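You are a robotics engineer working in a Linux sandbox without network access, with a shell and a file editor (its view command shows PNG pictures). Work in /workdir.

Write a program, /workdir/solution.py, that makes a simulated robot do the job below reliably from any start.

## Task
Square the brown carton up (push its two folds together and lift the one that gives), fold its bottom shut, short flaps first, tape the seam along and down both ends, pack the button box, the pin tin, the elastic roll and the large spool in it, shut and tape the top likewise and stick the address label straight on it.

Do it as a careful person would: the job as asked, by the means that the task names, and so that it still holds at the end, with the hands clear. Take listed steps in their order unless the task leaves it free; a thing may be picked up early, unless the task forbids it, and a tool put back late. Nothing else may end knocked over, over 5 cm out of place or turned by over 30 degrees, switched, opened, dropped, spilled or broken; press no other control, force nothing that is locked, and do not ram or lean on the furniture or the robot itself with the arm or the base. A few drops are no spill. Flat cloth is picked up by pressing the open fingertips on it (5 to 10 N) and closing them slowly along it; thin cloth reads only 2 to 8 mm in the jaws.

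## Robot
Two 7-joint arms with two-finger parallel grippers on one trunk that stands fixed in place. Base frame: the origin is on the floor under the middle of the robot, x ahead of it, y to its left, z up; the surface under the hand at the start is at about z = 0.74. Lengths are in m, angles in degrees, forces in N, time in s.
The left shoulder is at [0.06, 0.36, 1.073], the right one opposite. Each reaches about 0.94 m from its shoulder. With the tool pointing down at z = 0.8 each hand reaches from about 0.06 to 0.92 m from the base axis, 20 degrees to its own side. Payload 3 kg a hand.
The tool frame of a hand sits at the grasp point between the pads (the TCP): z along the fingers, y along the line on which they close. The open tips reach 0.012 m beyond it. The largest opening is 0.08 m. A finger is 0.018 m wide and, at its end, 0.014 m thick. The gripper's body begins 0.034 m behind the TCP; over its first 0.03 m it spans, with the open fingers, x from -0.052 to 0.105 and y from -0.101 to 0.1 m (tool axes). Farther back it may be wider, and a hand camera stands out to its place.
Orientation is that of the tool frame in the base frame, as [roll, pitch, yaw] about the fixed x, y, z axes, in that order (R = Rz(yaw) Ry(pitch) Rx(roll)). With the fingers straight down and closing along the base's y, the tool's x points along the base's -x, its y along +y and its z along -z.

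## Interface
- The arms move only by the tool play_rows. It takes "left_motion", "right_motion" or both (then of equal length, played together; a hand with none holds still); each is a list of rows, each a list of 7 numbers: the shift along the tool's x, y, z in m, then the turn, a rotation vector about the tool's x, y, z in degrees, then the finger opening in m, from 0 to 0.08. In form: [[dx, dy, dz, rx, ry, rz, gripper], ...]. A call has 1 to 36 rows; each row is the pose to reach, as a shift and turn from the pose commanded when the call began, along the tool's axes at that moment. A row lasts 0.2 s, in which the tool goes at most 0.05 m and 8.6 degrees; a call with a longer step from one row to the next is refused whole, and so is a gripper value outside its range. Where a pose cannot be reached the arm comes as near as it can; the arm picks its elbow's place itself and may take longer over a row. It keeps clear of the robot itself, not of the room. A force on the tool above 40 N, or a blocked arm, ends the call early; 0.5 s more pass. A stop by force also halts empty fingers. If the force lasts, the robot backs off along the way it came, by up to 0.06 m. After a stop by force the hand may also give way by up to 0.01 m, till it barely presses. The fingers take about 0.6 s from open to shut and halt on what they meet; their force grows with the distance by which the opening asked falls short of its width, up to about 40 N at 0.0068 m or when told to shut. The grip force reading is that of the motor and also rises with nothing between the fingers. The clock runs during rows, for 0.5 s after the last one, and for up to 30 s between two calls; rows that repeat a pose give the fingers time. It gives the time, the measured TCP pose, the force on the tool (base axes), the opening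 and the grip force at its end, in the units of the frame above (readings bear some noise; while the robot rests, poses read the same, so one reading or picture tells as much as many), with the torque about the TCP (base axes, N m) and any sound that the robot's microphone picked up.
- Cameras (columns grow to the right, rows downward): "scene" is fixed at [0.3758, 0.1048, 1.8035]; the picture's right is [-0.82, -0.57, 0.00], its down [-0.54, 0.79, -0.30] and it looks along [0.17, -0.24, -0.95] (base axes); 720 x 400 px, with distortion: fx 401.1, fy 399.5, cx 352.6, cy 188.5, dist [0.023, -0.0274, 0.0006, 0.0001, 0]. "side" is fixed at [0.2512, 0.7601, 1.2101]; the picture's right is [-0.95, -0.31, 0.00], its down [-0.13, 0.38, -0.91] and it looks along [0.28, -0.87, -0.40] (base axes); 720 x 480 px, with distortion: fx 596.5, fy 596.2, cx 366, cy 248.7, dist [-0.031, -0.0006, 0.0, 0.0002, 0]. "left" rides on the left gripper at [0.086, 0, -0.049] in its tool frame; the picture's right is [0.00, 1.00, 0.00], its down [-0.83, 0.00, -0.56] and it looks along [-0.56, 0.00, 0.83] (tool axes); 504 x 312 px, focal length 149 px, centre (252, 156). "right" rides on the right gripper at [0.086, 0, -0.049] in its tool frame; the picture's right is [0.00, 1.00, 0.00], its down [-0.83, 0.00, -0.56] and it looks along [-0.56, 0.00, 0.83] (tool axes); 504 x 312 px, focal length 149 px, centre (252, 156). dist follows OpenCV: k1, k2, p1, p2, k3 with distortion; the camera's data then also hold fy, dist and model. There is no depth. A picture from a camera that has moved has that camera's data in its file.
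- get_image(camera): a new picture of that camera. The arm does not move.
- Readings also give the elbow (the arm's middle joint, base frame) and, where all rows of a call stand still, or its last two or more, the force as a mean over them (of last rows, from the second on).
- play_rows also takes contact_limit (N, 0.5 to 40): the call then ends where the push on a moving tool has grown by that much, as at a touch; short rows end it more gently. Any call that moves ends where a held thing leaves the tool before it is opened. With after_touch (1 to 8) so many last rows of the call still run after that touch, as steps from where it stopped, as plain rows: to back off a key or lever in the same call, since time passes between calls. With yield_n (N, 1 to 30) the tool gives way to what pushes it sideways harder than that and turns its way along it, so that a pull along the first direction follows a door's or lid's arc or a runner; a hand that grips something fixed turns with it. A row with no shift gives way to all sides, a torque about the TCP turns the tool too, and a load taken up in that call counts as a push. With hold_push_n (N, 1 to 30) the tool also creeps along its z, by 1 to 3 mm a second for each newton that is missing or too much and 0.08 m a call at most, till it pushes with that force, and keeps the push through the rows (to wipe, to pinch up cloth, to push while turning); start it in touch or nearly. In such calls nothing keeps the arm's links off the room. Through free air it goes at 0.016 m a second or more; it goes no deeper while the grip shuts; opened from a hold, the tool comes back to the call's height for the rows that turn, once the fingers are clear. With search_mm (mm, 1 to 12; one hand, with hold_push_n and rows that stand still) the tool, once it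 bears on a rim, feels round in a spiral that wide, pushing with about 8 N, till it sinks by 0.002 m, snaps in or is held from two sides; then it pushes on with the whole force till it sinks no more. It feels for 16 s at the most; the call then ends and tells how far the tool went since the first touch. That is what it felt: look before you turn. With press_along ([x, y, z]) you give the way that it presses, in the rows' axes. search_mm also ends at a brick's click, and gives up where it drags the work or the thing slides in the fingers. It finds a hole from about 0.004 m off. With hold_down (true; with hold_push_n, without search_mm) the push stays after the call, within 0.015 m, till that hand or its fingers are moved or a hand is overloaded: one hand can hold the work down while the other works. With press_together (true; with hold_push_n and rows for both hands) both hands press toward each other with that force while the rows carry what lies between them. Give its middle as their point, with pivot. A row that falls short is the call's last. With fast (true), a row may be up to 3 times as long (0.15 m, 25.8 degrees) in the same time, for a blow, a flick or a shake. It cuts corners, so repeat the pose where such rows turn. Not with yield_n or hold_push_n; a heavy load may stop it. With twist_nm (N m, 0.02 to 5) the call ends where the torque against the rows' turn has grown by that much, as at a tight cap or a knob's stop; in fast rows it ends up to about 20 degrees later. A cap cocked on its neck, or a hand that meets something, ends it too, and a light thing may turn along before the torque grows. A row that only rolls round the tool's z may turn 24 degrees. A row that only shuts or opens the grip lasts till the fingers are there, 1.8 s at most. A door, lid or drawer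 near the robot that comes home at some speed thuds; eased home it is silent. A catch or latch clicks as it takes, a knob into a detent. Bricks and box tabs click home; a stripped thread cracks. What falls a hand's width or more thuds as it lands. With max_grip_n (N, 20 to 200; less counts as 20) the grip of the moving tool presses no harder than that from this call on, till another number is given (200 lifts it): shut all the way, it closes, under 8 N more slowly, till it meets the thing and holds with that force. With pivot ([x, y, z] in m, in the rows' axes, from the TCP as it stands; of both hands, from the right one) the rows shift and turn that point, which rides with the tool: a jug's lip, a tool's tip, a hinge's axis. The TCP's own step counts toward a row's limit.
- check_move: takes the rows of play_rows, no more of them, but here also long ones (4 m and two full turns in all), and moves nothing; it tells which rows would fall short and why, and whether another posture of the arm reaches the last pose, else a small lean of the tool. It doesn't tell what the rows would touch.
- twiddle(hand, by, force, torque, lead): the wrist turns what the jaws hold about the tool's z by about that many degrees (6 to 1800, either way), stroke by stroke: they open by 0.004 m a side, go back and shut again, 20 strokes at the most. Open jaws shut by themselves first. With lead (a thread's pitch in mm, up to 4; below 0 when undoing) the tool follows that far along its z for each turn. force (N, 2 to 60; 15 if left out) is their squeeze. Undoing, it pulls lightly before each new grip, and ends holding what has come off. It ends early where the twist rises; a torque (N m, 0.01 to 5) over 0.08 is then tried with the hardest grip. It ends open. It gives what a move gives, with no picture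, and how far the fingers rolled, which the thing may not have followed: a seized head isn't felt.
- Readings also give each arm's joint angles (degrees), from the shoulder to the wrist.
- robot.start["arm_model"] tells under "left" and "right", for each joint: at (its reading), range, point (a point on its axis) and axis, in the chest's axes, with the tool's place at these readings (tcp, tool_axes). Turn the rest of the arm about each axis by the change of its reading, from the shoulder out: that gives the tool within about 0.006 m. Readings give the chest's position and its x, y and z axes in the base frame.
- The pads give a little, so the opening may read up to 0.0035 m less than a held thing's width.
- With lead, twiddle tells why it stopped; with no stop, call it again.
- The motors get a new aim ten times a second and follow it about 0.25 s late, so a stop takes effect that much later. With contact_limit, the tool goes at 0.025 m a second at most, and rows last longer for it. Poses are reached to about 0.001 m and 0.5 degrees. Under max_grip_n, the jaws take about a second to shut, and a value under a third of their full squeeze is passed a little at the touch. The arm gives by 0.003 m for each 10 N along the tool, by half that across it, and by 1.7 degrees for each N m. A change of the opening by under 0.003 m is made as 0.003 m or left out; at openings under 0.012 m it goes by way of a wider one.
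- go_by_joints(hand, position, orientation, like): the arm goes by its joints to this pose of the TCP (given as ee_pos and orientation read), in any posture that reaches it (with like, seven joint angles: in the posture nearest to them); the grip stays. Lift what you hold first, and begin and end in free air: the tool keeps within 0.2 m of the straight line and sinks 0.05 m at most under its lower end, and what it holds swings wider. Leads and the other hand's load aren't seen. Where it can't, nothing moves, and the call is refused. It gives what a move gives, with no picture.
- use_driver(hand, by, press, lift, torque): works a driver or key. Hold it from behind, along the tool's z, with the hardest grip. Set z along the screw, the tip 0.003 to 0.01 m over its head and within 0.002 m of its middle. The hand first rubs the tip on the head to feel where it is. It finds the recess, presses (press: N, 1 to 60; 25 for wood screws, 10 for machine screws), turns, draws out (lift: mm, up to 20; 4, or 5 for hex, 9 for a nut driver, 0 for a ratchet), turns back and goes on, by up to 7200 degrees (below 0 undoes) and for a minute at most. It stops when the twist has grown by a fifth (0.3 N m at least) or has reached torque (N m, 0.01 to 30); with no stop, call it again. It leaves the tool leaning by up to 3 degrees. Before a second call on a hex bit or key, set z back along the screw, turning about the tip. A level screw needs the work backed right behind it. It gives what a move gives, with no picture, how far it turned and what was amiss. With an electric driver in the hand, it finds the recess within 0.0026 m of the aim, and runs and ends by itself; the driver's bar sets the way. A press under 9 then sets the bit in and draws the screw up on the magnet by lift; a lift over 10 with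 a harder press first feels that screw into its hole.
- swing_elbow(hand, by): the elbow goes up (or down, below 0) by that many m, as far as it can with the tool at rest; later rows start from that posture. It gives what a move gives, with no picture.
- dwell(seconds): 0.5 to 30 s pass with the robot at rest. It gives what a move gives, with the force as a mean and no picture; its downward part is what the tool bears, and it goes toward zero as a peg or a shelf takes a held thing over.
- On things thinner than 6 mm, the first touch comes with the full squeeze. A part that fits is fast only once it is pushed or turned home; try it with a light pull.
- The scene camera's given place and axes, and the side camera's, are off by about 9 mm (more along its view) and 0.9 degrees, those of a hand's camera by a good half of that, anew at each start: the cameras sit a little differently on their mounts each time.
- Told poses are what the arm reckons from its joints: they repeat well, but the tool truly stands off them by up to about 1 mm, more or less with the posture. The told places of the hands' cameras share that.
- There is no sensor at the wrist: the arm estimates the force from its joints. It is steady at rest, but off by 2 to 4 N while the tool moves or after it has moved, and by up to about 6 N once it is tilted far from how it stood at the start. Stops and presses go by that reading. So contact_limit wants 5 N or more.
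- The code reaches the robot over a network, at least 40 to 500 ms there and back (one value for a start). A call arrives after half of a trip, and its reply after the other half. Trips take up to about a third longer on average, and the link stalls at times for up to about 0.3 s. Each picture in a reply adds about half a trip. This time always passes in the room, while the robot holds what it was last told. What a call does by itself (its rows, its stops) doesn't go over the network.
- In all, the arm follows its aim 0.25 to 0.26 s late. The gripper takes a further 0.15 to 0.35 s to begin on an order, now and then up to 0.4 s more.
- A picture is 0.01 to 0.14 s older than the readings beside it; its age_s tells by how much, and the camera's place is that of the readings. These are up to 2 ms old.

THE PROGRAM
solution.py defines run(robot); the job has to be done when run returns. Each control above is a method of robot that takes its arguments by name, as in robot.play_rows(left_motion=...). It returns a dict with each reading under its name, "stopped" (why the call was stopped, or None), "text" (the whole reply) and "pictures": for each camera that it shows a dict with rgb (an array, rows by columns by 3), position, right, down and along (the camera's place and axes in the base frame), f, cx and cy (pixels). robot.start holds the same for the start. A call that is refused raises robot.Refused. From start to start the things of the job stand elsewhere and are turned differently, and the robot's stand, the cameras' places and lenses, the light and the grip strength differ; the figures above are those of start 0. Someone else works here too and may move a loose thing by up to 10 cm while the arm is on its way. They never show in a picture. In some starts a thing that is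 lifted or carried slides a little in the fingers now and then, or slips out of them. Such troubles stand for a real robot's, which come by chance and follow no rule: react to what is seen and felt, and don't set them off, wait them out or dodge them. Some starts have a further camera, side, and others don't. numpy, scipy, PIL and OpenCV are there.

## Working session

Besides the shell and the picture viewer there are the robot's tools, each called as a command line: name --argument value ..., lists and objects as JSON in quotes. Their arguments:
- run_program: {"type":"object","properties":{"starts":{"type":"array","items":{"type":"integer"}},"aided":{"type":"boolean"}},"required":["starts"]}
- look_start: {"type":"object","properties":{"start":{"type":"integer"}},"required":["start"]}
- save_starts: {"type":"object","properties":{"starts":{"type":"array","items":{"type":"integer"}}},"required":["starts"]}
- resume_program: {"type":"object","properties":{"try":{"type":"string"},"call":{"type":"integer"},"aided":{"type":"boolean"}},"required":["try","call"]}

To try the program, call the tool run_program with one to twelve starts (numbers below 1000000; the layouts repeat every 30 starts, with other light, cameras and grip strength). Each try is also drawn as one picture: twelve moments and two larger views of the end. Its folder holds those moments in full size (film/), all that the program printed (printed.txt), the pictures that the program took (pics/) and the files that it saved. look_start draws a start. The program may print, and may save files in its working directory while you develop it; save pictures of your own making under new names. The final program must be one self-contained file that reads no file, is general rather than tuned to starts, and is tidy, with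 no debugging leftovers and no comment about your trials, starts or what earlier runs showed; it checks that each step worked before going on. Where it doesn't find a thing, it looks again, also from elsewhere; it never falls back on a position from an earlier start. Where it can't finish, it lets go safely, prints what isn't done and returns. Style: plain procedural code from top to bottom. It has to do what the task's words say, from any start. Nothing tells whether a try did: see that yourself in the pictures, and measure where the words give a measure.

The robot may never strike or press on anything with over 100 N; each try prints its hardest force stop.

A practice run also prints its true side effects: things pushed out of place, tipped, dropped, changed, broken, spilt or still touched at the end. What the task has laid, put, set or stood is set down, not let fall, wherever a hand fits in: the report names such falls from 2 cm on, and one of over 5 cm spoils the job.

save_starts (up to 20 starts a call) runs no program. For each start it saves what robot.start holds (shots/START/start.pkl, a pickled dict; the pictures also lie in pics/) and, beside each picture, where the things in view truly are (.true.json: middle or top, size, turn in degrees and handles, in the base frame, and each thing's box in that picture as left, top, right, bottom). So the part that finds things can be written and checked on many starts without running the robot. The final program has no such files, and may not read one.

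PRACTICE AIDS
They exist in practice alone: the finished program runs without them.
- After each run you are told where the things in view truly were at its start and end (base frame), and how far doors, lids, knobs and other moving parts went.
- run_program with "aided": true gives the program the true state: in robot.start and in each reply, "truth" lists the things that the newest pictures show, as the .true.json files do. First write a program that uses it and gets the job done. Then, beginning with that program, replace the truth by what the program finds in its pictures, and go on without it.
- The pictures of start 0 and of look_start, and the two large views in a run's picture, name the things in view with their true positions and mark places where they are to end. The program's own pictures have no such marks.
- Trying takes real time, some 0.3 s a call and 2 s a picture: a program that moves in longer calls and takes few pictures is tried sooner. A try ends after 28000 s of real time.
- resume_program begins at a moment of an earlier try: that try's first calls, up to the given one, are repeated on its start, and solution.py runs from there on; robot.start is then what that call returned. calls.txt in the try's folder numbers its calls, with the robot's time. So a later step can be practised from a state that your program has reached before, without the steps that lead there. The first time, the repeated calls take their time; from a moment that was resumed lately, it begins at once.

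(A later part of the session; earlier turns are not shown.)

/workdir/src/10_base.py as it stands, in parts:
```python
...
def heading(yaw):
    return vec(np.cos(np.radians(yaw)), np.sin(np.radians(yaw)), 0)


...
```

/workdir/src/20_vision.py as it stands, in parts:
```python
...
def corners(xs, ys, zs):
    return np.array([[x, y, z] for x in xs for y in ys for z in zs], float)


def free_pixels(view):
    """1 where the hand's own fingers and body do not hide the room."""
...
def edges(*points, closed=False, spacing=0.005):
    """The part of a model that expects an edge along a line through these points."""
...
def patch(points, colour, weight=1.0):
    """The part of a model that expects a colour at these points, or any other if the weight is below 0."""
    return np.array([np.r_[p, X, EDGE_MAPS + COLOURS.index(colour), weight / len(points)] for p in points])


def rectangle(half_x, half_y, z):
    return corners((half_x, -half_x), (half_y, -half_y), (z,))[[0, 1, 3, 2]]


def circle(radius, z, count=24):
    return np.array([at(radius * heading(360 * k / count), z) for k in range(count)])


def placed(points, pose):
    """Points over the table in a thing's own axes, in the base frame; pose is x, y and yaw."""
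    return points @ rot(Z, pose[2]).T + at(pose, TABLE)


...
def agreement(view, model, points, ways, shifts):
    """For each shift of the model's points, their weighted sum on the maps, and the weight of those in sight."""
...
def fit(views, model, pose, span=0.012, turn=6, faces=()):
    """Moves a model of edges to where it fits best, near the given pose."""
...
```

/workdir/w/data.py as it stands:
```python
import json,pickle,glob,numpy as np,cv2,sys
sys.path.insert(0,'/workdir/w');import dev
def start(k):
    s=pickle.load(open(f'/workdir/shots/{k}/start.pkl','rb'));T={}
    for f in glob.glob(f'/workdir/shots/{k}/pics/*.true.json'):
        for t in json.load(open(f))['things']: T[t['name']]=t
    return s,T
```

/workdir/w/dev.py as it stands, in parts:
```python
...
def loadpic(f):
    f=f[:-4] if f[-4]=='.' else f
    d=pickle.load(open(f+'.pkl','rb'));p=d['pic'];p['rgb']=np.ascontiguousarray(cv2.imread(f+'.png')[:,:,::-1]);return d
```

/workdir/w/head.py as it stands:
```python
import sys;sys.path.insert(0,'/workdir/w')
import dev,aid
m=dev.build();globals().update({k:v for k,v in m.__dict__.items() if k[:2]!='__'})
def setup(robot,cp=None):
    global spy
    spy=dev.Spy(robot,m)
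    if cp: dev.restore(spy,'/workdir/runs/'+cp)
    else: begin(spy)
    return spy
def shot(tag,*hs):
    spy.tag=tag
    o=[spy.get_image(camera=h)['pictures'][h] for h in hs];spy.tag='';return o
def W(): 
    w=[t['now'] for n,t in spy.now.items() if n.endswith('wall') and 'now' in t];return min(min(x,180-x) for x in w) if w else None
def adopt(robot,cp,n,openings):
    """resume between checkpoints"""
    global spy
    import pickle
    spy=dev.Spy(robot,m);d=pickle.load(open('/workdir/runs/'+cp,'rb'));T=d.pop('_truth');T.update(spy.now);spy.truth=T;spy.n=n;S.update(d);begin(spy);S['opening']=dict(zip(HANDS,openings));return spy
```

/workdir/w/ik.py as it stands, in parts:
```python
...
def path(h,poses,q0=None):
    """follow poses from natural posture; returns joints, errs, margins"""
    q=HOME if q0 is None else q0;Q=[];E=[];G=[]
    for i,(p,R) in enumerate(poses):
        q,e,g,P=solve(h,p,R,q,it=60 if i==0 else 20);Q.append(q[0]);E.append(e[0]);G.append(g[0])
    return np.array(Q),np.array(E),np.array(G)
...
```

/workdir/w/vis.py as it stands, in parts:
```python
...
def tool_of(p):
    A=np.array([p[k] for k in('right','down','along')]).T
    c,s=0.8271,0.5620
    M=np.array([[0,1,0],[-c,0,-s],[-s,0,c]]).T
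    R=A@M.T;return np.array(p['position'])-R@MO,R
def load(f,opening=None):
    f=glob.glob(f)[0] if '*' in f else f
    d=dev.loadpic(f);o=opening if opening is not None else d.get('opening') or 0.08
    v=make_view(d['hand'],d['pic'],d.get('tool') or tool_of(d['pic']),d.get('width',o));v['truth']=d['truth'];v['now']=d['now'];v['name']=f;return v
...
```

run_program --starts '[10,17,21,28,19,14]' --aided true

```text
start 10: the program ran to its end; ended at 17 s after 18 calls; force stops 0; side effects: none; picture: runs/079_start10/film.png
truly, at the start (base frame, m): brown carton middle [0.548, -0.129, 0.742], turned -68.0 degrees; button box middle [0.445, 0.289, 0.76], turned -103.0 degrees; brown carton inside top [0.506, -0.145, 0.813], turned -68.0 degrees; pin tin middle [0.416, 0.189, 0.758], turned -111.0 degrees; elastic roll middle [0.53, 0.265, 0.76], turned -106.0 degrees; large spool middle [0.501, 0.165, 0.776], turned -106.0 degrees; address label middle [0.703, 0.114, 0.815], turned -78.0 degrees; brown carton front bottom flap middle [0.468, -0.161, 0.742], turned to 0.0 degrees (shut 90.0, open 0.0); brown carton left bottom flap middle [0.46, -0.131, 0.748], turned to 0.0 degrees (shut 90.0, open 0.0); brown carton back bottom flap middle [0.519, -0.291, 0.751], turned to 0.0 degrees (shut 90.0, open 0.0); grey cardigan middle [0.695, 0.359, 0.768], its own corners (two of the hem, then the upper outer ends) [[0.703, 0.433, 0.743], [0.765, 0.28, 0.743], [0.694, 0.305, 0.745], [0.638, 0.361, 0.742]], the middle of its top edge [0.752, 0.387, 0.742], 16% lying open; brown carton left wall middle [0.537, -0.101, 0.748], turned to 2.0 degrees (shut 90.0, open 0.0); brown carton back wall middle [0.6, -0.259, 0.751], turned to 178.0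 degrees (shut 90.0, open 0.0); notions board middle [0.473, 0.227, 0.744], turned -106.0 degrees; brown carton left top flap middle [0.613, -0.07, 0.748], turned to 0.0 degrees (shut 90.0, open 0.0); brown carton front top flap middle [0.628, -0.097, 0.742], turned to 0.0 degrees (shut 90.0, open 0.0)
truly, at the end (base frame, m): brown carton middle [0.548, -0.129, 0.742], turned -68.0 degrees; button box middle [0.445, 0.289, 0.76], turned -103.0 degrees; brown carton inside top [0.506, -0.145, 0.813], turned -68.0 degrees; pin tin middle [0.416, 0.189, 0.758], turned -111.0 degrees; elastic roll middle [0.53, 0.265, 0.76], turned -106.0 degrees; large spool middle [0.501, 0.165, 0.776], turned -106.0 degrees; address label middle [0.703, 0.114, 0.815], turned -78.0 degrees; red tape gun middle [0.567, -0.443, 0.769], turned -11.0 degrees; label feeder middle [0.729, 0.119, 0.777], turned -78.0 degrees; brown carton back bottom flap middle [0.519, -0.291, 0.751], turned to 0.0 degrees (shut 90.0, open 0.0); brown carton back wall middle [0.6, -0.259, 0.751], turned to 178.0 degrees (shut 90.0, open 0.0); brown carton left top flap middle [0.613, -0.07, 0.748], turned to 0.0 degrees (shut 90.0, open 0.0); brown carton front top flap middle [0.628, -0.097, 0.742], turned to 0.0 degrees (shut 90.0, open 0.0); notions board middle [0.473, 0.227, 0.744], turned -106.0 degrees; grey cardigan middle [0.695, 0.359, 0.768], its own corners (two of the hem, then the upper outer ends) [[0.703, 0.433, 0.743], [0.765, 0.28, 0.743], [0.694, 0.305, 0.745], [0.638, 0.361, 0.742]], the middle of its top edge [0.752, 0.387, 0.742], 16% lying open; brown carton left wall middle [0.537, -0.101, 0.748], turned to 2.0 degrees (shut 90.0, open 0.0)
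truly, parts that move: brown carton front bottom flap turns from 90 (shut) to 0 (open) degrees: 0 at the start, 0 to 0 on the way, 0 at the end; brown carton left bottom flap turns from 90 (shut) to 0 (open) degrees: 0 at the start, 0 to 0 on the way, 0 at the end; brown carton back bottom flap turns from 90 (shut) to 0 (open) degrees: 0 at the start, 0 to 0 on the way, 0 at the end; brown carton left wall turns from 90 (shut) to 0 (open) degrees: 2 at the start, 2 to 2 on the way, 2 at the end; brown carton back wall turns from 90 (shut) to 0 (open) degrees: 178 at the start, 178 to 178 on the way, 178 at the end; brown carton left top flap turns from 90 (shut) to 0 (open) degrees: 0 at the start, 0 to 0 on the way, 0 at the end; brown carton front top flap turns from 90 (shut) to 0 (open) degrees: 0 at the start, 0 to 0 on the way, 0 at the end; brown carton back top flap turns from 90 (shut) to 0 (open) degrees: 0 at the start, 0 to 0 on the way, 0 at the end

start 17: the program ran to its end; ended at 18 s after 18 calls; force stops 0; side effects: none; picture: runs/079_start17/film.png
truly, at the start (base frame, m): brown carton middle [0.6, -0.191, 0.742], turned -111.0 degrees; button box middle [0.505, 0.238, 0.76], turned -110.0 degrees; brown carton inside top [0.558, -0.175, 0.813], turned -111.0 degrees; pin tin middle [0.465, 0.142, 0.758], turned -118.0 degrees; elastic roll middle [0.587, 0.204, 0.76], turned -113.0 degrees; large spool middle [0.546, 0.108, 0.776], turned -113.0 degrees; address label middle [0.708, 0.047, 0.815], turned -108.0 degrees; brown carton back bottom flap middle [0.469, -0.291, 0.751], turned to 0.0 degrees (shut 90.0, open 0.0); brown carton back wall middle [0.549, -0.322, 0.751], turned to 178.0 degrees (shut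 90.0, open 0.0); brown carton front bottom flap middle [0.519, -0.16, 0.742], turned to 0.0 degrees (shut 90.0, open 0.0); brown carton left bottom flap middle [0.533, -0.134, 0.748], turned to 0.0 degrees (shut 90.0, open 0.0); brown carton right bottom flap middle [0.461, -0.32, 0.744], turned to -0.0 degrees (shut 90.0, open 0.0); brown carton left wall middle [0.61, -0.163, 0.748], turned to 2.0 degrees (shut 90.0, open 0.0); grey cardigan middle [0.745, 0.309, 0.768], its own corners (two of the hem, then the upper outer ends) [[0.753, 0.383, 0.743], [0.815, 0.23, 0.743], [0.744, 0.255, 0.745], [0.688, 0.311, 0.742]], the middle of its top edge [0.802, 0.337, 0.742], 16% lying open; notions board middle [0.526, 0.173, 0.744], turned -113.0 degrees; brown carton back top flap middle [0.63, -0.353, 0.751], turned to 0.0 degrees (shut 90.0, open 0.0)
truly, at the end (base frame, m): brown carton middle [0.6, -0.191, 0.742], turned -111.0 degrees; button box middle [0.505, 0.238, 0.76], turned -110.0 degrees; brown carton inside top [0.558, -0.175, 0.813], turned -111.0 degrees; pin tin middle [0.465, 0.142, 0.758], turned -118.0 degrees; elastic roll middle [0.587, 0.204, 0.76], turned -113.0 degrees; large spool middle [0.546, 0.108, 0.776], turned -113.0 degrees; address label middle [0.708, 0.047, 0.815], turned -108.0 degrees; red tape gun middle [0.614, -0.544, 0.769], turned 13.0 degrees; label feeder middle [0.733, 0.039, 0.777], turned -108.0 degrees; brown carton right top flap middle [0.615, -0.38, 0.744], turned to -0.0 degrees (shut 90.0, open 0.0); orange shorts middle [0.725, -0.744, 0.782], its own corners (two of the hem, then the upper outer ends) [[0.677, -0.717, 0.741], [0.712, -0.801, 0.741], [0.763, -0.769, 0.744], [0.762, -0.719, 0.741]], the middle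 of its top edge [0.799, -0.725, 0.742], 19% lying open; notions board middle [0.526, 0.173, 0.744], turned -113.0 degrees; brown carton back top flap middle [0.63, -0.353, 0.751], turned to 0.0 degrees (shut 90.0, open 0.0); brown carton right wall middle [0.538, -0.35, 0.744], turned to 2.0 degrees (shut 90.0, open 0.0); brown carton back wall middle [0.549, -0.322, 0.751], turned to 178.0 degrees (shut 90.0, open 0.0); brown carton left wall middle [0.61, -0.163, 0.748], turned to 2.0 degrees (shut 90.0, open 0.0)
truly, parts that move: brown carton back bottom flap turns from 90 (shut) to 0 (open) degrees: 0 at the start, 0 to 0 on the way, 0 at the end; brown carton back wall turns from 90 (shut) to 0 (open) degrees: 178 at the start, 178 to 178 on the way, 178 at the end; brown carton front bottom flap turns from 90 (shut) to 0 (open) degrees: 0 at the start, 0 to 0 on the way, 0 at the end; brown carton left bottom flap turns from 90 (shut) to 0 (open) degrees: 0 at the start, 0 to 0 on the way, 0 at the end; brown carton right bottom flap turns from 90 (shut) to 0 (open) degrees: -0 at the start, -0 to -0 on the way, -0 at the end; brown carton left wall turns from 90 (shut) to 0 (open) degrees: 2 at the start, 2 to 2 on the way, 2 at the end; brown carton back top flap turns from 90 (shut) to 0 (open) degrees: 0 at the start, 0 to 0 on the way, 0 at the end; brown carton front top flap turns from 90 (shut) to 0 (open) degrees: 0 at the start, 0 to 0 on the way, 0 at the end

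start 21: the program crashed; ended at 6 s after 6 calls; force stops 0; side effects: none; picture: runs/079_start21/film.png
truly, at the start (base frame, m): brown carton middle [0.609, -0.282, 0.742], turned -71.0 degrees; button box middle [0.496, 0.052, 0.76], turned -87.0 degrees; brown carton inside top [0.566, -0.296, 0.813], turned -71.0 degrees; pin tin middle [0.496, -0.052, 0.758], turned -95.0 degrees; elastic roll middle [0.584, 0.052, 0.76], turned -90.0 degrees; large spool middle [0.584, -0.052, 0.776], turned -90.0 degrees; address label middle [0.7, -0.041, 0.815], turned -78.0 degrees; brown carton left bottom flap middle [0.521, -0.28, 0.748], turned to 0.0 degrees (shut 90.0, open 0.0); brown carton front bottom flap middle [0.527, -0.31, 0.742], turned to 0.0 degrees (shut 90.0, open 0.0); grey cardigan middle [0.745, 0.209, 0.768], its own corners (two of the hem, then the upper outer ends) [[0.753, 0.283, 0.743], [0.815, 0.13, 0.743], [0.744, 0.155, 0.745], [0.688, 0.211, 0.742]], the middle of its top edge [0.803, 0.237, 0.742], 16% lying open; label feeder middle [0.725, -0.035, 0.777], turned -78.0 degrees; brown carton left wall middle [0.599, -0.253, 0.748], turned to 2.0 degrees (shut 90.0, open 0.0); notions board middle [0.54, 0.0, 0.744], turned -90.0 degrees; brown carton back bottom flap middle [0.572, -0.442, 0.751], turned to 0.0 degrees (shut 90.0, open 0.0); brown carton back wall middle [0.654, -0.414, 0.751], turned to 178.0 degrees (shut 90.0, open 0.0); brown carton left top flap middle [0.677, -0.227, 0.748], turned to 0.0 degrees (shut 90.0, open 0.0)
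truly, at the end (base frame, m): brown carton middle [0.609, -0.282, 0.742], turned -71.0 degrees; button box middle [0.496, 0.052, 0.76], turned -87.0 degrees; brown carton inside top [0.566, -0.296, 0.813], turned -71.0 degrees; pin tin middle [0.496, -0.052, 0.758], turned -95.0 degrees; elastic roll middle [0.584, 0.052, 0.76], turned -90.0 degrees; large spool middle [0.584, -0.052, 0.776], turned -90.0 degrees; address label middle [0.7, -0.041, 0.815], turned -78.0 degrees; brown carton left wall middle [0.599, -0.253, 0.748], turned to 2.0 degrees (shut 90.0, open 0.0); brown carton left bottom flap middle [0.521, -0.28, 0.748], turned to 0.0 degrees (shut 90.0, open 0.0); brown carton front bottom flap middle [0.527, -0.31, 0.742], turned to 0.0 degrees (shut 90.0, open 0.0); brown carton left top flap middle [0.677, -0.227, 0.748], turned to 0.0 degrees (shut 90.0, open 0.0); brown carton front top flap middle [0.69, -0.254, 0.742], turned to 0.0 degrees (shut 90.0, open 0.0); brown carton back wall middle [0.654, -0.414, 0.751], turned to 178.0 degrees (shut 90.0, open 0.0); notions board middle [0.54, 0.0, 0.744], turned -90.0 degrees; label feeder middle [0.725, -0.035, 0.777], turned -78.0 degrees; brown carton back bottom flap middle [0.572, -0.442, 0.751], turned to 0.0 degrees (shut 90.0, open 0.0)
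truly, parts that move: brown carton left bottom flap turns from 90 (shut) to 0 (open) degrees: 0 at the start, 0 to 0 on the way, 0 at the end; brown carton front bottom flap turns from 90 (shut) to 0 (open) degrees: 0 at the start, 0 to 0 on the way, 0 at the end; brown carton left wall turns from 90 (shut) to 0 (open) degrees: 2 at the start, 2 to 2 on the way, 2 at the end; brown carton back bottom flap turns from 90 (shut) to 0 (open) degrees: 0 at the start, 0 to 0 on the way, 0 at the end; brown carton back wall turns from 90 (shut) to 0 (open) degrees: 178 at the start, 178 to 178 on the way, 178 at the end; brown carton left top flap turns from 90 (shut) to 0 (open) degrees: 0 at the start, 0 to 0 on the way, 0 at the end; brown carton front top flap turns from 90 (shut) to 0 (open) degrees: 0 at the start, 0 to 0 on the way, 0 at the end
Traceback (most recent call last):
  File "solution.py", line 8, in run
    T=spy.truth;aid.gun(m,spy);b=np.array(T['notions board']['centre'])
                ~~~~~~~^^^^^^^
  File "/workdir/w/aid.py", line 22, in gun
    g=spy.truth['red tape gun'];m.S['gun']=(np.array(g['centre']),g['yaw'])
      ~~~~~~~~~^^^^^^^^^^^^^^^^
KeyError: 'red tape gun'

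start 28: the program ran to its end; ended at 21 s after 18 calls; force stops 0; side effects: none; picture: runs/079_start28/film.png
truly, at the start (base frame, m): brown carton middle [0.474, -0.131, 0.742], turned -70.0 degrees; button box middle [0.396, 0.202, 0.76], turned -87.0 degrees; brown carton inside top [0.432, -0.146, 0.813], turned -70.0 degrees; pin tin middle [0.396, 0.098, 0.758], turned -95.0 degrees; elastic roll middle [0.484, 0.202, 0.76], turned -90.0 degrees; large spool middle [0.484, 0.098, 0.776], turned -90.0 degrees; address label middle [0.609, 0.158, 0.815], turned -123.0 degrees; label feeder middle [0.63, 0.144, 0.777], turned -123.0 degrees; brown carton back top flap middle [0.603, -0.233, 0.751], turned to 0.0 degrees (shut 90.0, open 0.0); grey cardigan middle [0.645, 0.359, 0.768], its own corners (two of the hem, then the upper outer ends) [[0.653, 0.433, 0.743], [0.715, 0.28, 0.743], [0.644, 0.305, 0.745], [0.588, 0.361, 0.742]], the middle of its top edge [0.702, 0.387, 0.742], 16% lying open; brown carton back wall middle [0.522, -0.262, 0.751], turned to 178.0 degrees (shut 90.0, open 0.0); brown carton front top flap middle [0.555, -0.101, 0.742], turned to 0.0 degrees (shut 90.0, open 0.0); notions board middle [0.44, 0.15, 0.744], turned -90.0 degrees; brown carton left top flap middle [0.541, -0.074, 0.748], turned to 0.0 degrees (shut 90.0, open 0.0); carton leaflet middle [0.904, -0.214, 0.873], turned -91.0 degrees; brown carton left wall middle [0.464, -0.103, 0.748], turned to 2.0 degrees (shut 90.0, open 0.0)
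truly, at the end (base frame, m): brown carton middle [0.474, -0.131, 0.742], turned -70.0 degrees; button box middle [0.396, 0.202, 0.76], turned -87.0 degrees; brown carton inside top [0.432, -0.146, 0.813], turned -70.0 degrees; pin tin middle [0.396, 0.098, 0.758], turned -95.0 degrees; elastic roll middle [0.484, 0.202, 0.76], turned -90.0 degrees; large spool middle [0.484, 0.098, 0.776], turned -90.0 degrees; address label middle [0.609, 0.158, 0.815], turned -123.0 degrees; red tape gun middle [0.499, -0.436, 0.769], turned -5.0 degrees; label feeder middle [0.63, 0.144, 0.777], turned -123.0 degrees; brown carton right bottom flap middle [0.455, -0.319, 0.744], turned to -0.0 degrees (shut 90.0, open 0.0); brown carton back bottom flap middle [0.441, -0.292, 0.751], turned to 0.0 degrees (shut 90.0, open 0.0); notions board middle [0.44, 0.15, 0.744], turned -90.0 degrees; brown carton back wall middle [0.522, -0.262, 0.751], turned to 178.0 degrees (shut 90.0, open 0.0); grey cardigan middle [0.645, 0.359, 0.768], its own corners (two of the hem, then the upper outer ends) [[0.653, 0.433, 0.743], [0.715, 0.28, 0.743], [0.644, 0.305, 0.745], [0.588, 0.361, 0.742]], the middle of its top edge [0.702, 0.387, 0.742], 16% lying open; brown carton back top flap middle [0.603, -0.233, 0.751], turned to 0.0 degrees (shut 90.0, open 0.0); brown carton left top flap middle [0.541, -0.074, 0.748], turned to 0.0 degrees (shut 90.0, open 0.0)
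truly, parts that move: brown carton back top flap turns from 90 (shut) to 0 (open) degrees: 0 at the start, 0 to 0 on the way, 0 at the end; brown carton back wall turns from 90 (shut) to 0 (open) degrees: 178 at the start, 178 to 178 on the way, 178 at the end; brown carton front top flap turns from 90 (shut) to 0 (open) degrees: 0 at the start, 0 to 0 on the way, 0 at the end; brown carton left top flap turns from 90 (shut) to 0 (open) degrees: 0 at the start, 0 to 0 on the way, 0 at the end; brown carton left wall turns from 90 (shut) to 0 (open) degrees: 2 at the start, 2 to 2 on the way, 2 at the end; brown carton back bottom flap turns from 90 (shut) to 0 (open) degrees: 0 at the start, 0 to 0 on the way, 0 at the end; brown carton front bottom flap turns from 90 (shut) to 0 (open) degrees: 0 at the start, 0 to 0 on the way, 0 at the end; brown carton left bottom flap turns from 90 (shut) to 0 (open) degrees: 0 at the start, 0 to 0 on the way, 0 at the end

start 19: the program crashed; ended at 6 s after 6 calls; force stops 0; side effects: none; picture: runs/079_start19/film.png
truly, at the start (base frame, m): brown carton middle [0.636, -0.137, 0.742], turned -84.0 degrees; button box middle [0.596, 0.202, 0.76], turned -87.0 degrees; brown carton inside top [0.591, -0.141, 0.813], turned -84.0 degrees; pin tin middle [0.596, 0.098, 0.758], turned -95.0 degrees; elastic roll middle [0.684, 0.202, 0.76], turned -90.0 degrees; large spool middle [0.684, 0.098, 0.776], turned -90.0 degrees; address label middle [0.833, 0.18, 0.815], turned -116.0 degrees; brown carton back wall middle [0.65, -0.276, 0.751], turned to 178.0 degrees (shut 90.0, open 0.0); brown carton back bottom flap middle [0.564, -0.285, 0.751], turned to 0.0 degrees (shut 90.0, open 0.0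); brown carton right wall middle [0.653, -0.306, 0.744], turned to 2.0 degrees (shut 90.0, open 0.0); brown carton right bottom flap middle [0.571, -0.314, 0.744], turned to -0.0 degrees (shut 90.0, open 0.0); brown carton back top flap middle [0.736, -0.267, 0.751], turned to 0.0 degrees (shut 90.0, open 0.0); notions board middle [0.64, 0.15, 0.744], turned -90.0 degrees; brown carton front bottom flap middle [0.55, -0.145, 0.742], turned to 0.0 degrees (shut 90.0, open 0.0); grey cardigan middle [0.845, 0.359, 0.768], its own corners (two of the hem, then the upper outer ends) [[0.853, 0.433, 0.743], [0.915, 0.28, 0.743], [0.844, 0.304, 0.745], [0.788, 0.361, 0.742]], the middle of its top edge [0.903, 0.386, 0.742], 16% lying open; brown carton left wall middle [0.633, -0.107, 0.748], turned to 2.0 degrees (shut 90.0, open 0.0)
truly, at the end (base frame, m): button box middle [0.596, 0.202, 0.76], turned -87.0 degrees; brown carton inside top [0.591, -0.141, 0.813], turned -84.0 degrees; pin tin middle [0.596, 0.098, 0.758], turned -95.0 degrees; elastic roll middle [0.684, 0.202, 0.76], turned -90.0 degrees; large spool middle [0.684, 0.098, 0.776], turned -90.0 degrees; address label middle [0.833, 0.18, 0.815], turned -116.0 degrees; brown carton back bottom flap middle [0.564, -0.285, 0.751], turned to 0.0 degrees (shut 90.0, open 0.0); brown carton back wall middle [0.65, -0.276, 0.751], turned to 178.0 degrees (shut 90.0, open 0.0); brown carton right bottom flap middle [0.571, -0.314, 0.744], turned to -0.0 degrees (shut 90.0, open 0.0); brown carton right wall middle [0.653, -0.306, 0.744], turned to 2.0 degrees (shut 90.0, open 0.0); notions board middle [0.64, 0.15, 0.744], turned -90.0 degrees; brown carton back top flap middle [0.736, -0.267, 0.751],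 turned to 0.0 degrees (shut 90.0, open 0.0); brown carton front bottom flap middle [0.55, -0.145, 0.742], turned to 0.0 degrees (shut 90.0, open 0.0); brown carton left bottom flap middle [0.551, -0.115, 0.748], turned to 0.0 degrees (shut 90.0, open 0.0); brown carton left wall middle [0.633, -0.107, 0.748], turned to 2.0 degrees (shut 90.0, open 0.0); brown carton front top flap middle [0.722, -0.128, 0.742], turned to 0.0 degrees (shut 90.0, open 0.0)
truly, parts that move: brown carton back wall turns from 90 (shut) to 0 (open) degrees: 178 at the start, 178 to 178 on the way, 178 at the end; brown carton back bottom flap turns from 90 (shut) to 0 (open) degrees: 0 at the start, 0 to 0 on the way, 0 at the end; brown carton right wall turns from 90 (shut) to 0 (open) degrees: 2 at the start, 2 to 2 on the way, 2 at the end; brown carton right bottom flap turns from 90 (shut) to 0 (open) degrees: -0 at the start, -0 to -0 on the way, -0 at the end; brown carton back top flap turns from 90 (shut) to 0 (open) degrees: 0 at the start, 0 to 0 on the way, 0 at the end; brown carton front bottom flap turns from 90 (shut) to 0 (open) degrees: 0 at the start, 0 to 0 on the way, 0 at the end; brown carton left wall turns from 90 (shut) to 0 (open) degrees: 2 at the start, 2 to 2 on the way, 2 at the end; brown carton left bottom flap turns from 90 (shut) to 0 (open) degrees: 0 at the start, 0 to 0 on the way, 0 at the end
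Traceback (most recent call last):
  File "solution.py", line 8, in run
    T=spy.truth;aid.gun(m,spy);b=np.array(T['notions board']['centre'])
                ~~~~~~~^^^^^^^
  File "/workdir/w/aid.py", line 22, in gun
    g=spy.truth['red tape gun'];m.S['gun']=(np.array(g['centre']),g['yaw'])
      ~~~~~~~~~^^^^^^^^^^^^^^^^
KeyError: 'red tape gun'

start 14: the program crashed; ended at 6 s after 6 calls; force stops 0; side effects: none; picture: runs/079_start14/film.png
truly, at the start (base frame, m): brown carton middle [0.591, -0.238, 0.742], turned -26.0 degrees; button box middle [0.584, 0.124, 0.76], turned 180.0 degrees; brown carton inside top [0.571, -0.278, 0.813], turned -26.0 degrees; pin tin middle [0.48, 0.13, 0.758], turned 172.0 degrees; elastic roll middle [0.579, 0.036, 0.76], turned 177.0 degrees; large spool middle [0.475, 0.042, 0.776], turned 177.0 degrees; address label middle [0.704, -0.02, 0.815], turned -88.0 degrees; notions board middle [0.529, 0.083, 0.744], turned 177.0 degrees; brown carton front bottom flap middle [0.553, -0.316, 0.742], turned to 0.1 degrees (shut 90.0, open 0.0); brown carton left bottom flap middle [0.528, -0.299, 0.748], turned to 0.0 degrees (shut 90.0, open 0.0); brown carton back bottom flap middle [0.679, -0.377, 0.751], turned to 0.0 degrees (shut 90.0, open 0.0); brown carton left wall middle [0.564, -0.225, 0.748], turned to 2.0 degrees (shut 90.0, open 0.0); brown carton right bottom flap middle [0.708, -0.386, 0.744], turned to -0.0 degrees (shut 90.0, open 0.0); brown carton back wall middle [0.717, -0.299, 0.751], turned to 178.0 degrees (shut 90.0, open 0.0); brown carton left top flap middle [0.6, -0.151, 0.748], turned to 0.0 degrees (shut 90.0, open 0.0); brown carton front top flap middle [0.629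, -0.16, 0.742], turned to 0.0 degrees (shut 90.0, open 0.0)
truly, at the end (base frame, m): brown carton middle [0.591, -0.238, 0.742], turned -26.0 degrees; button box middle [0.584, 0.124, 0.76], turned 180.0 degrees; brown carton inside top [0.571, -0.278, 0.813], turned -26.0 degrees; pin tin middle [0.48, 0.13, 0.758], turned 172.0 degrees; elastic roll middle [0.579, 0.036, 0.76], turned 177.0 degrees; large spool middle [0.475, 0.042, 0.776], turned 177.0 degrees; address label middle [0.704, -0.02, 0.815], turned -88.0 degrees; brown carton left bottom flap middle [0.528, -0.299, 0.748], turned to 0.0 degrees (shut 90.0, open 0.0); brown carton front bottom flap middle [0.553, -0.316, 0.742], turned to 0.1 degrees (shut 90.0, open 0.0); brown carton left wall middle [0.564, -0.225, 0.748], turned to 2.0 degrees (shut 90.0, open 0.0); notions board middle [0.529, 0.083, 0.744], turned 177.0 degrees; brown carton back bottom flap middle [0.679, -0.377, 0.751], turned to 0.0 degrees (shut 90.0, open 0.0); brown carton back wall middle [0.717, -0.299, 0.751], turned to 178.0 degrees (shut 90.0, open 0.0); label feeder middle [0.73, -0.019, 0.777], turned -88.0 degrees; grey cardigan middle [0.745, 0.209, 0.768], its own corners (two of the hem, then the upper outer ends) [[0.753, 0.283, 0.743], [0.815, 0.13, 0.743], [0.744, 0.155, 0.745], [0.688, 0.211, 0.742]], the middle of its top edge [0.803, 0.237, 0.742], 16% lying open; brown carton right bottom flap middle [0.708, -0.386, 0.744], turned to -0.0 degrees (shut 90.0, open 0.0)
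truly, parts that move: brown carton front bottom flap turns from 90 (shut) to 0 (open) degrees: 0.1 at the start, 0.1 to 0.1 on the way, 0.1 at the end; brown carton left bottom flap turns from 90 (shut) to 0 (open) degrees: 0 at the start, 0 to 0 on the way, 0 at the end; brown carton back bottom flap turns from 90 (shut) to 0 (open) degrees: 0 at the start, 0 to 0 on the way, 0 at the end; brown carton left wall turns from 90 (shut) to 0 (open) degrees: 2 at the start, 2 to 2 on the way, 2 at the end; brown carton right bottom flap turns from 90 (shut) to 0 (open) degrees: -0 at the start, -0 to -0 on the way, -0 at the end; brown carton back wall turns from 90 (shut) to 0 (open) degrees: 178 at the start, 178 to 178 on the way, 178 at the end; brown carton left top flap turns from 90 (shut) to 0 (open) degrees: 0 at the start, 0 to 0 on the way, 0 at the end; brown carton front top flap turns from 90 (shut) to 0 (open) degrees: 0 at the start, 0 to 0 on the way, 0 at the end
Traceback (most recent call last):
  File "solution.py", line 8, in run
    T=spy.truth;aid.gun(m,spy);b=np.array(T['notions board']['centre'])
                ~~~~~~~^^^^^^^
  File "/workdir/w/aid.py", line 22, in gun
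    g=spy.truth['red tape gun'];m.S['gun']=(np.array(g['centre']),g['yaw'])
      ~~~~~~~~~^^^^^^^^^^^^^^^^
KeyError: 'red tape gun'
```

```bash
cd /workdir; cat > /tmp/t.py <<'E'
import sys;sys.path.insert(0,'/workdir/w')
from vis import *
from scipy.optimize import minimize
for k in(10,17):
  for h in 'lr':
    print(k,h,end=' ')
    for f in sorted(glob.glob(f'runs/079_start{k}/p*_{h}_*.png'))[:5]:
        d=dev.loadpic(f);p,R=d['tool'];print((1000*R.T@(np.array(d['pic']['position'])-p)).round(1),end=' ')
    print(d['width'])
print(d['keys'])
def tmodel(T):
    o=[]
    def add(M,t):
        M=M.copy();M[:,:3]=placed(M[:,:3],(*t['centre'][:2],t.get('yaw',0)));M[:,3:6]=M[:,3:6]@rot(Z,t.get('yaw',0)).T;o.append(M)
    for n in('address label','button box','pin tin','notions board'):
        t=T[n];add(edges(*rectangle(t['size'][0]/2,t['size'][1]/2,{'address label':0.0752}.get(n,t['foot_top_z'][1]-TABLE)),closed=True,spacing=0.003 if n[0]!='n' else 0.008),t)
    for n in('elastic roll','large spool'):
        t=T[n];add(edges(*circle(t['size'][0]/2,t['foot_top_z'][1]-TABLE,40),closed=True),t)
    t=T['brown carton'];c=np.array(t['centre'])+0.07*heading(t['yaw'])
    add(edges(*rectangle(0.121,0.17,0.009),closed=True,spacing=0.01),dict(centre=c,yaw=t['yaw']+90))
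    return np.vstack(o)
out={}
for run in ['049_start%d'%k for k in range(4)]+['079_start%d'%k for k in(10,17,28)]:
  for h in HANDS:
    V=[load(f) for f in sorted(glob.glob(f'runs/{run}/p*_{h[0]}_*.png'))];M=tmodel(V[-1]['truth'])
    raw=[v['maps'] for v in V];x=np.zeros(6);sc=np.array([.005]*3+[.01]*3)
    for blur in(3,1.5,0):
        for v,r in zip(V,raw): v['maps']=np.array([cv2.GaussianBlur(a,(0,0),blur) for a in r]) if blur else r
        def cost(x):
            S['mount'][h]=x*sc;a=[agreement(v,M,M[:,:3],M[:,3:6],np.zeros((1,3))) for v in V];return -sum(i[0][0] for i in a)/sum(i[1][0] for i in a)+0.0005*x@x
        x=minimize(cost,x,method='Powell',options=dict(xtol=0.01,ftol=1e-5)).x
    S['mount'][h]=x*sc;out[run,h]=x*sc
    # pad shape
    def pads(q):
        tip,base,yo,dy,yf=q;o=[]
        for s in(1,-1):
            P=lambda x,y,z:(x,s*y+dy,z)
            o+=[edges(P(0.0088,0.0415,tip),P(0.0088,yo,tip),P(0.0088,yo,base),P(-0.0088,yo,base),P(-0.0088,0.0415,base),spacing=0.001),edges(P(0.0088,yf,tip),P(0.0088,yf,base+0.004),spacing=0.001)]
        return np.vstack(o)
    def c2(q):
        M=pads(q/1000);t=0
        for v in V:
            p,R=tool_of(dev.loadpic(v['name'])['pic']) if 'T' not in v else v['T'];v['T']=(p,R);v['free'][:]=1
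            a=agreement(v,M,p+M[:,:3]@R.T,M[:,3:6]@R.T,np.zeros((1,3)));t+=a[0][0]/a[1][0]
        return -t/len(V)
    r=minimize(c2,np.array([8,-7.5,49,0,53]),method='Nelder-Mead',options=dict(xatol=0.02,initial_simplex=np.array([8,-7.5,49,0,53])+np.r_[np.zeros((1,5)),np.eye(5)*0.8]))
    print(run,h,len(V),(x*sc*([1000]*3+[57.3]*3)).round(2),r.x.round(2),round(r.fun,2))
pickle.dump(out,open('w/mounts.pkl','wb'))
E
time python3 /tmp/t.py
```

```text
10 l [ 85.   -0.5 -48.8] [ 84.9  -0.1 -49. ] [ 84.9  -0.1 -48.1] [ 85.5   0.8 -48.5] [ 86.6   1.  -48.6] 0.08
10 r [ 85.7   0.2 -49.3] [ 86.    0.1 -49.4] [ 85.8   0.2 -48.9] [ 86.    0.  -49.5] 0.08
17 l [ 84.9  -0.3 -49.4] [ 85.   -0.8 -50.4] [ 84.7   0.1 -48.3] [ 85.4   1.  -48.2] [ 85.9   1.1 -48.2] 0.0799
17 r [ 85.6   0.4 -49.7] [ 87.2  -0.2 -49.4] [ 85.4   0.2 -49.5] [ 85.8   0.4 -49.5] 0.0799
['stopped', 'text', 'taken', 'truth', 'pictures']
049_start0 left 6 [-0.23 -2.7  -1.58 -0.33  0.15  0.27] [ 7.59 -6.47 48.74 -0.03 53.96] -0.74
049_start0 right 4 [-0.89 -0.55  5.85  0.57 -0.05  0.46] [ 6.77 -6.93 47.6   0.82 52.33] -0.76
049_start1 left 6 [-3.14  3.66 -7.11 -0.02  0.24 -0.19] [ 7.05 -7.07 49.08  0.05 54.17] -0.79
049_start1 right 4 [-3.17  1.99  2.88  0.19 -0.31  0.49] [ 5.04 -8.69 46.82  0.27 51.53] -0.79
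049_start2 left 6 [-1.46  3.66 -8.35 -0.65  0.04  0.43] [ 8.09 -6.05 49.19 -0.77 54.48] -0.76
049_start2 right 4 [ 0.55 -6.18  7.03  0.1   0.07  0.33] [ 8.39 -5.91 47.98  0.86 52.95] -0.77
049_start3 left 6 [-0.29  0.76 -3.99  0.07 -0.27 -0.17] [ 7.69 -6.48 48.35  0.01 53.49] -0.77
049_start3 right 4 [-2.78  5.9  -4.29 -0.12  0.27 -0.37] [ 6.94 -6.28 47.57  0.46 52.29] -0.74
079_start10 left 7 [-0.68  3.81  4.21  0.19 -0.54  0.58] [ 8.21 -5.94 49.    0.2  54.17] -0.78
079_start10 right 4 [ 1.4  -4.21  3.9   0.08 -0.02  0.12] [ 8.38 -7.15 49.17  0.22 54.24] -0.37
079_start17 left 7 [-0.08  1.69  4.25  0.18  0.42 -0.33] [ 7.55 -6.88 48.77 -1.46 54.  ] -0.8
079_start17 right 4 [ 3.76  0.58  4.88  0.04  0.29 -0.34] [ 8.5  -5.64 47.71  0.84 52.63] -0.76
079_start28 left 7 [-0.27  3.79  1.26  0.39 -0.22 -0.25] [ 6.55 -7.26 47.71  0.33 52.77] -0.77
079_start28 right 4 [ 6.01  2.1  13.61 -0.09 -0.19 -0.14] [ 7.28 -7.   48.01  1.12 52.75] -0.78
real	0m23.757s
user	0m23.578s
sys	0m0.356s
```

```bash
cd /workdir; cat >> src/20_vision.py <<'E'


def pad_model(opening):
    """The outlines of the dark finger pads, in the tool's axes."""
    parts = []
    for side in (1, -1):
        inner, outer, finger = side * (opening / 2 + vec(0.0015, 0.0087, 0.0137))
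        parts += [edges((0.0088, inner, 0.0076), (0.0088, outer, 0.0076), (0.0088, outer, -0.0065),
                        (-0.0088, outer, -0.0065), (-0.0088, inner, -0.0065), spacing=0.001),
                  edges((0.0088, finger, 0.0076), (0.0088, finger, -0.0025), spacing=0.001),
                  patch(corners((0.007,), np.linspace(inner, outer, 5)[1:-1], (0.005, 0, -0.005)), "dark", 10)]
    return np.vstack(parts)


def calibrate(views):
    """Finds how a hand's camera truly sits, from where its pictures show the finger pads."""
    hand = views[0]["hand"]
    model = pad_model(views[0]["opening"])
    error = S["mount"][hand] = np.zeros(6)

    def table(shifts, roll):
        error[5] = roll
        total = 0
        for view in views:
            p, R = view["tool"]
            whole = dict(view, free=np.ones_like(view["free"]))
            sums = agreement(whole, model, p + model[:, :3] @ R.T, model[:, 3:6] @ R.T, -shifts @ view["axes"].T)
            total += sums[0] / sums[1].max()
        return total / len(views)

    for step, count, rolls in ((0.0012, 15, (0,)), (0.0004, 4, np.arange(-1.2, 1.3, 0.4)), (0.0001, 5, (-0.2, 0, 0.2))):
        shifts = corners(*[step * np.arange(-count, count + 1)] * 3)
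        rolls = error[5] + np.radians(rolls)
        results = np.array([table(shifts, roll) for roll in rolls])
        i, j = np.unravel_index(results.argmax(), results.shape)
        error[:3] += shifts[j]
        error[5] = rolls[i]
    for view in views:
        view["free"] = free_pixels(view)
    return results[i, j]
E
cat > /tmp/t.py <<'E'
import sys;sys.path.insert(0,'/workdir/w')
from vis import *
import time
for k in(10,17,28):
  for h,y in(('left',(0.15,0.1)),('right',(-0.35,-0.3))):
    o=[]
    for f,c in zip(sorted(glob.glob(f'runs/079_start{k}/p*_{h[0]}_*.png')),(vec(0.42,y[0],1.1),vec(0.6,y[1],1.02))):
        d=dev.loadpic(f);o+=['tcp',(1000*(d['tool'][0]-c)).round(1),'cam',(1000*(tool_of(d['pic'])[0]-c)).round(1)]
    print(k,h,*o)
MT=pickle.load(open('w/mounts.pkl','rb'))
for run in ['049_start%d'%k for k in range(4)]+['079_start%d'%k for k in(10,17,28)]:
  for h in HANDS:
    V=[load(f) for f in sorted(glob.glob(f'runs/{run}/p*_{h[0]}_*.png'))]
    for v in V: v['tool']=tool_of(dev.loadpic(v['name'])['pic'])
    t=time.time();sc=calibrate(V[:2]);t=time.time()-t;a=S['mount'][h].copy();calibrate(V[2:4]);u=np.array([1000]*3+[57.3]*3)
    print(run,h,(a*u).round(1)[[0,1,2,5]],(S['mount'][h]*u).round(1)[[0,1,2,5]],'true',(MT[run,h]*u).round(1),round(sc,2),round(t,1),end=' ')
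    S['mount'][h]=a;T=V[-1]['truth']
    for n,vs in(('address label',[v for v in V if 'label' in v['name']]),('button box',[v for v in V if 'board' in v['name'] or 'box' in v['name']])):
        if vs:
            t=T[n];M=edges(*rectangle(t['size'][0]/2,t['size'][1]/2,{'address label':0.0752}.get(n,t['foot_top_z'][1]-TABLE)),closed=True,spacing=0.002)
            p0=vec(*t['centre'][:2],t['yaw']);p,s=fit(vs,M,p0);print(((p-p0)*(1000,1000,1)).round(1),end=' ')
    t=T['brown carton'];p0=vec(*(np.array(t['centre'])+0.07*heading(t['yaw']))[:2],t['yaw']+90);p,s=fit(V[:1],edges(*rectangle(0.121,0.17,0.009),closed=True),p0);print('flat',((p-p0)*(1000,1000,1)).round(1))
E
time python3 /tmp/t.py
```

```text
10 left tcp [-0.5  0.1  0.1] cam [ 0.3 -0.7 -0.3] tcp [-0.3 -0.1  1.1] cam [ 0.4 -0.2  0.4]
10 right tcp [-0.9 -0.1 -0.2] cam [-0.7 -0.2 -0. ] tcp [-0.4 -0.5  0.7] cam [-0.3 -0.5  0.9]
17 left tcp [ 0.3 -0.7 -1.2] cam [ 1.4 -1.2 -0.7] tcp [ 0.   0.3 -1.4] cam [ 1.8 -0.7 -0.7]
17 right tcp [-0.5 -0.5  0. ] cam [-0.2 -0.4  0.6] tcp [ 0.2 -0.2 -1. ] cam [-0.3 -0.4  0.1]
28 left tcp [ 0.4  0.6 -0.5] cam [-1.   0.6 -1. ] tcp [ 0.2  0.1 -1.1] cam [-1.8 -0.3 -1.2]
28 right tcp [-0.4  1.  -0.4] cam [-0.5  0.9  0.3] tcp [-0.2  0.4 -0.3] cam [-0.6  0.3  0.3]
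049_start0 left [ 0.1 -2.  -1.8  0.2] [ 0.  -1.9 -1.7  0.2] true [-0.2 -2.7 -1.6 -0.3  0.2  0.3] 0.81 0.7 [1.2 1.8 0.3] [-0.3 -0.3  0. ] flat [-5.4  1.2  0.4]
049_start0 right [-1.9 -2.7  4.9  0.4] [-1.9 -2.7  4.8  0.4] true [-0.9 -0.5  5.8  0.6 -0.1  0.5] 0.78 0.6 flat [ 2.4 -1.8  1.3]
049_start1 left [-2.7  3.6 -6.  -0.2] [-2.7  3.7 -5.9 -0.2] true [-3.1  3.7 -7.1 -0.   0.2 -0.2] 0.83 0.6 [-1.2  0.3 -0.3] [-1.5 -1.5  0.5] flat [-3.6 -1.2  1.4]
049_start1 right [-4.4 -1.1  1.9  0.2] [-4.4 -1.1  1.9  0.2] true [-3.2  2.   2.9  0.2 -0.3  0.5] 0.82 0.5 flat [-3.9  0.   1.6]
049_start2 left [-0.7  5.4 -8.2  0.2] [-0.8  5.4 -8.3  0.2] true [-1.5  3.7 -8.4 -0.6  0.   0.4] 0.8 0.7 [-0.6  0.9  0. ] [-3.   1.2  1. ] flat [-6.9  4.5  0.4]
049_start2 right [-0.3 -6.6  5.6  0.2] [-0.4 -6.5  5.6  0.2] true [ 0.6 -6.2  7.   0.1  0.1  0.3] 0.79 0.6 flat [-3.  -3.9  0.3]
049_start3 left [-1.   0.5 -4.6 -0.4] [-1.   0.6 -4.4 -0.4] true [-0.3  0.8 -4.   0.1 -0.3 -0.2] 0.81 0.5 [-1.8  3.9  0.3] [ 0.3  1.8 -0.5] flat [0.6 3.6 0.7]
049_start3 right [-2.8  5.1 -6.6 -0.4] [-2.6  5.2 -6.7 -0.2] true [-2.8  5.9 -4.3 -0.1  0.3 -0.4] 0.77 0.7 flat [-4.8 -4.2  0.3]
079_start10 left [-2.2  4.2  4.4  0.2] [-2.2  4.2  4.4  0.2] true [-0.7  3.8  4.2  0.2 -0.5  0.6] 0.8 0.5 [ 2.4 -0.3  0. ] [ 1.5 -0.9  0.5] flat [2.4 4.2 0.5]
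079_start10 right [ 0.6 -1.8  1.5 -0.2] [ 0.6 -1.9  1.4 -0.2] true [ 1.4 -4.2  3.9  0.1 -0.   0.1] 0.81 0.5 flat [-0.9 -0.6  1.4]
079_start17 left [ 2.3  1.5  5.  -0.2] [ 2.3  1.5  5.  -0.2] true [-0.1  1.7  4.2  0.2  0.4 -0.3] 0.82 0.7 [1.8 0.3 0. ] [ 0.9 -0.6 -0.5] flat [ 2.1 -2.7 -0.5]
079_start17 right [4.  0.4 2.9 0.2] [4.  0.3 2.8 0.2] true [ 3.8  0.6  4.9  0.   0.3 -0.3] 0.69 0.4 flat [ 0.9 -3.3  0.4]
079_start28 left [-1.3  2.   0.6 -0.6] [-1.1  2.   0.5 -0.4] true [-0.3  3.8  1.3  0.4 -0.2 -0.2] 0.78 0.7 [-0.3 -0.3  0.6] [-1.2 -1.2  0.5] flat [1.8 2.4 0.5]
079_start28 right [ 4.6  1.2 12.8 -0.2] [ 4.5  1.3 12.8 -0.4] true [ 6.   2.1 13.6 -0.1 -0.2 -0.1] 0.79 0.7 flat [-4.2 -1.2  0.4]
real	0m22.117s
user	0m24.740s
sys	0m3.582s
```

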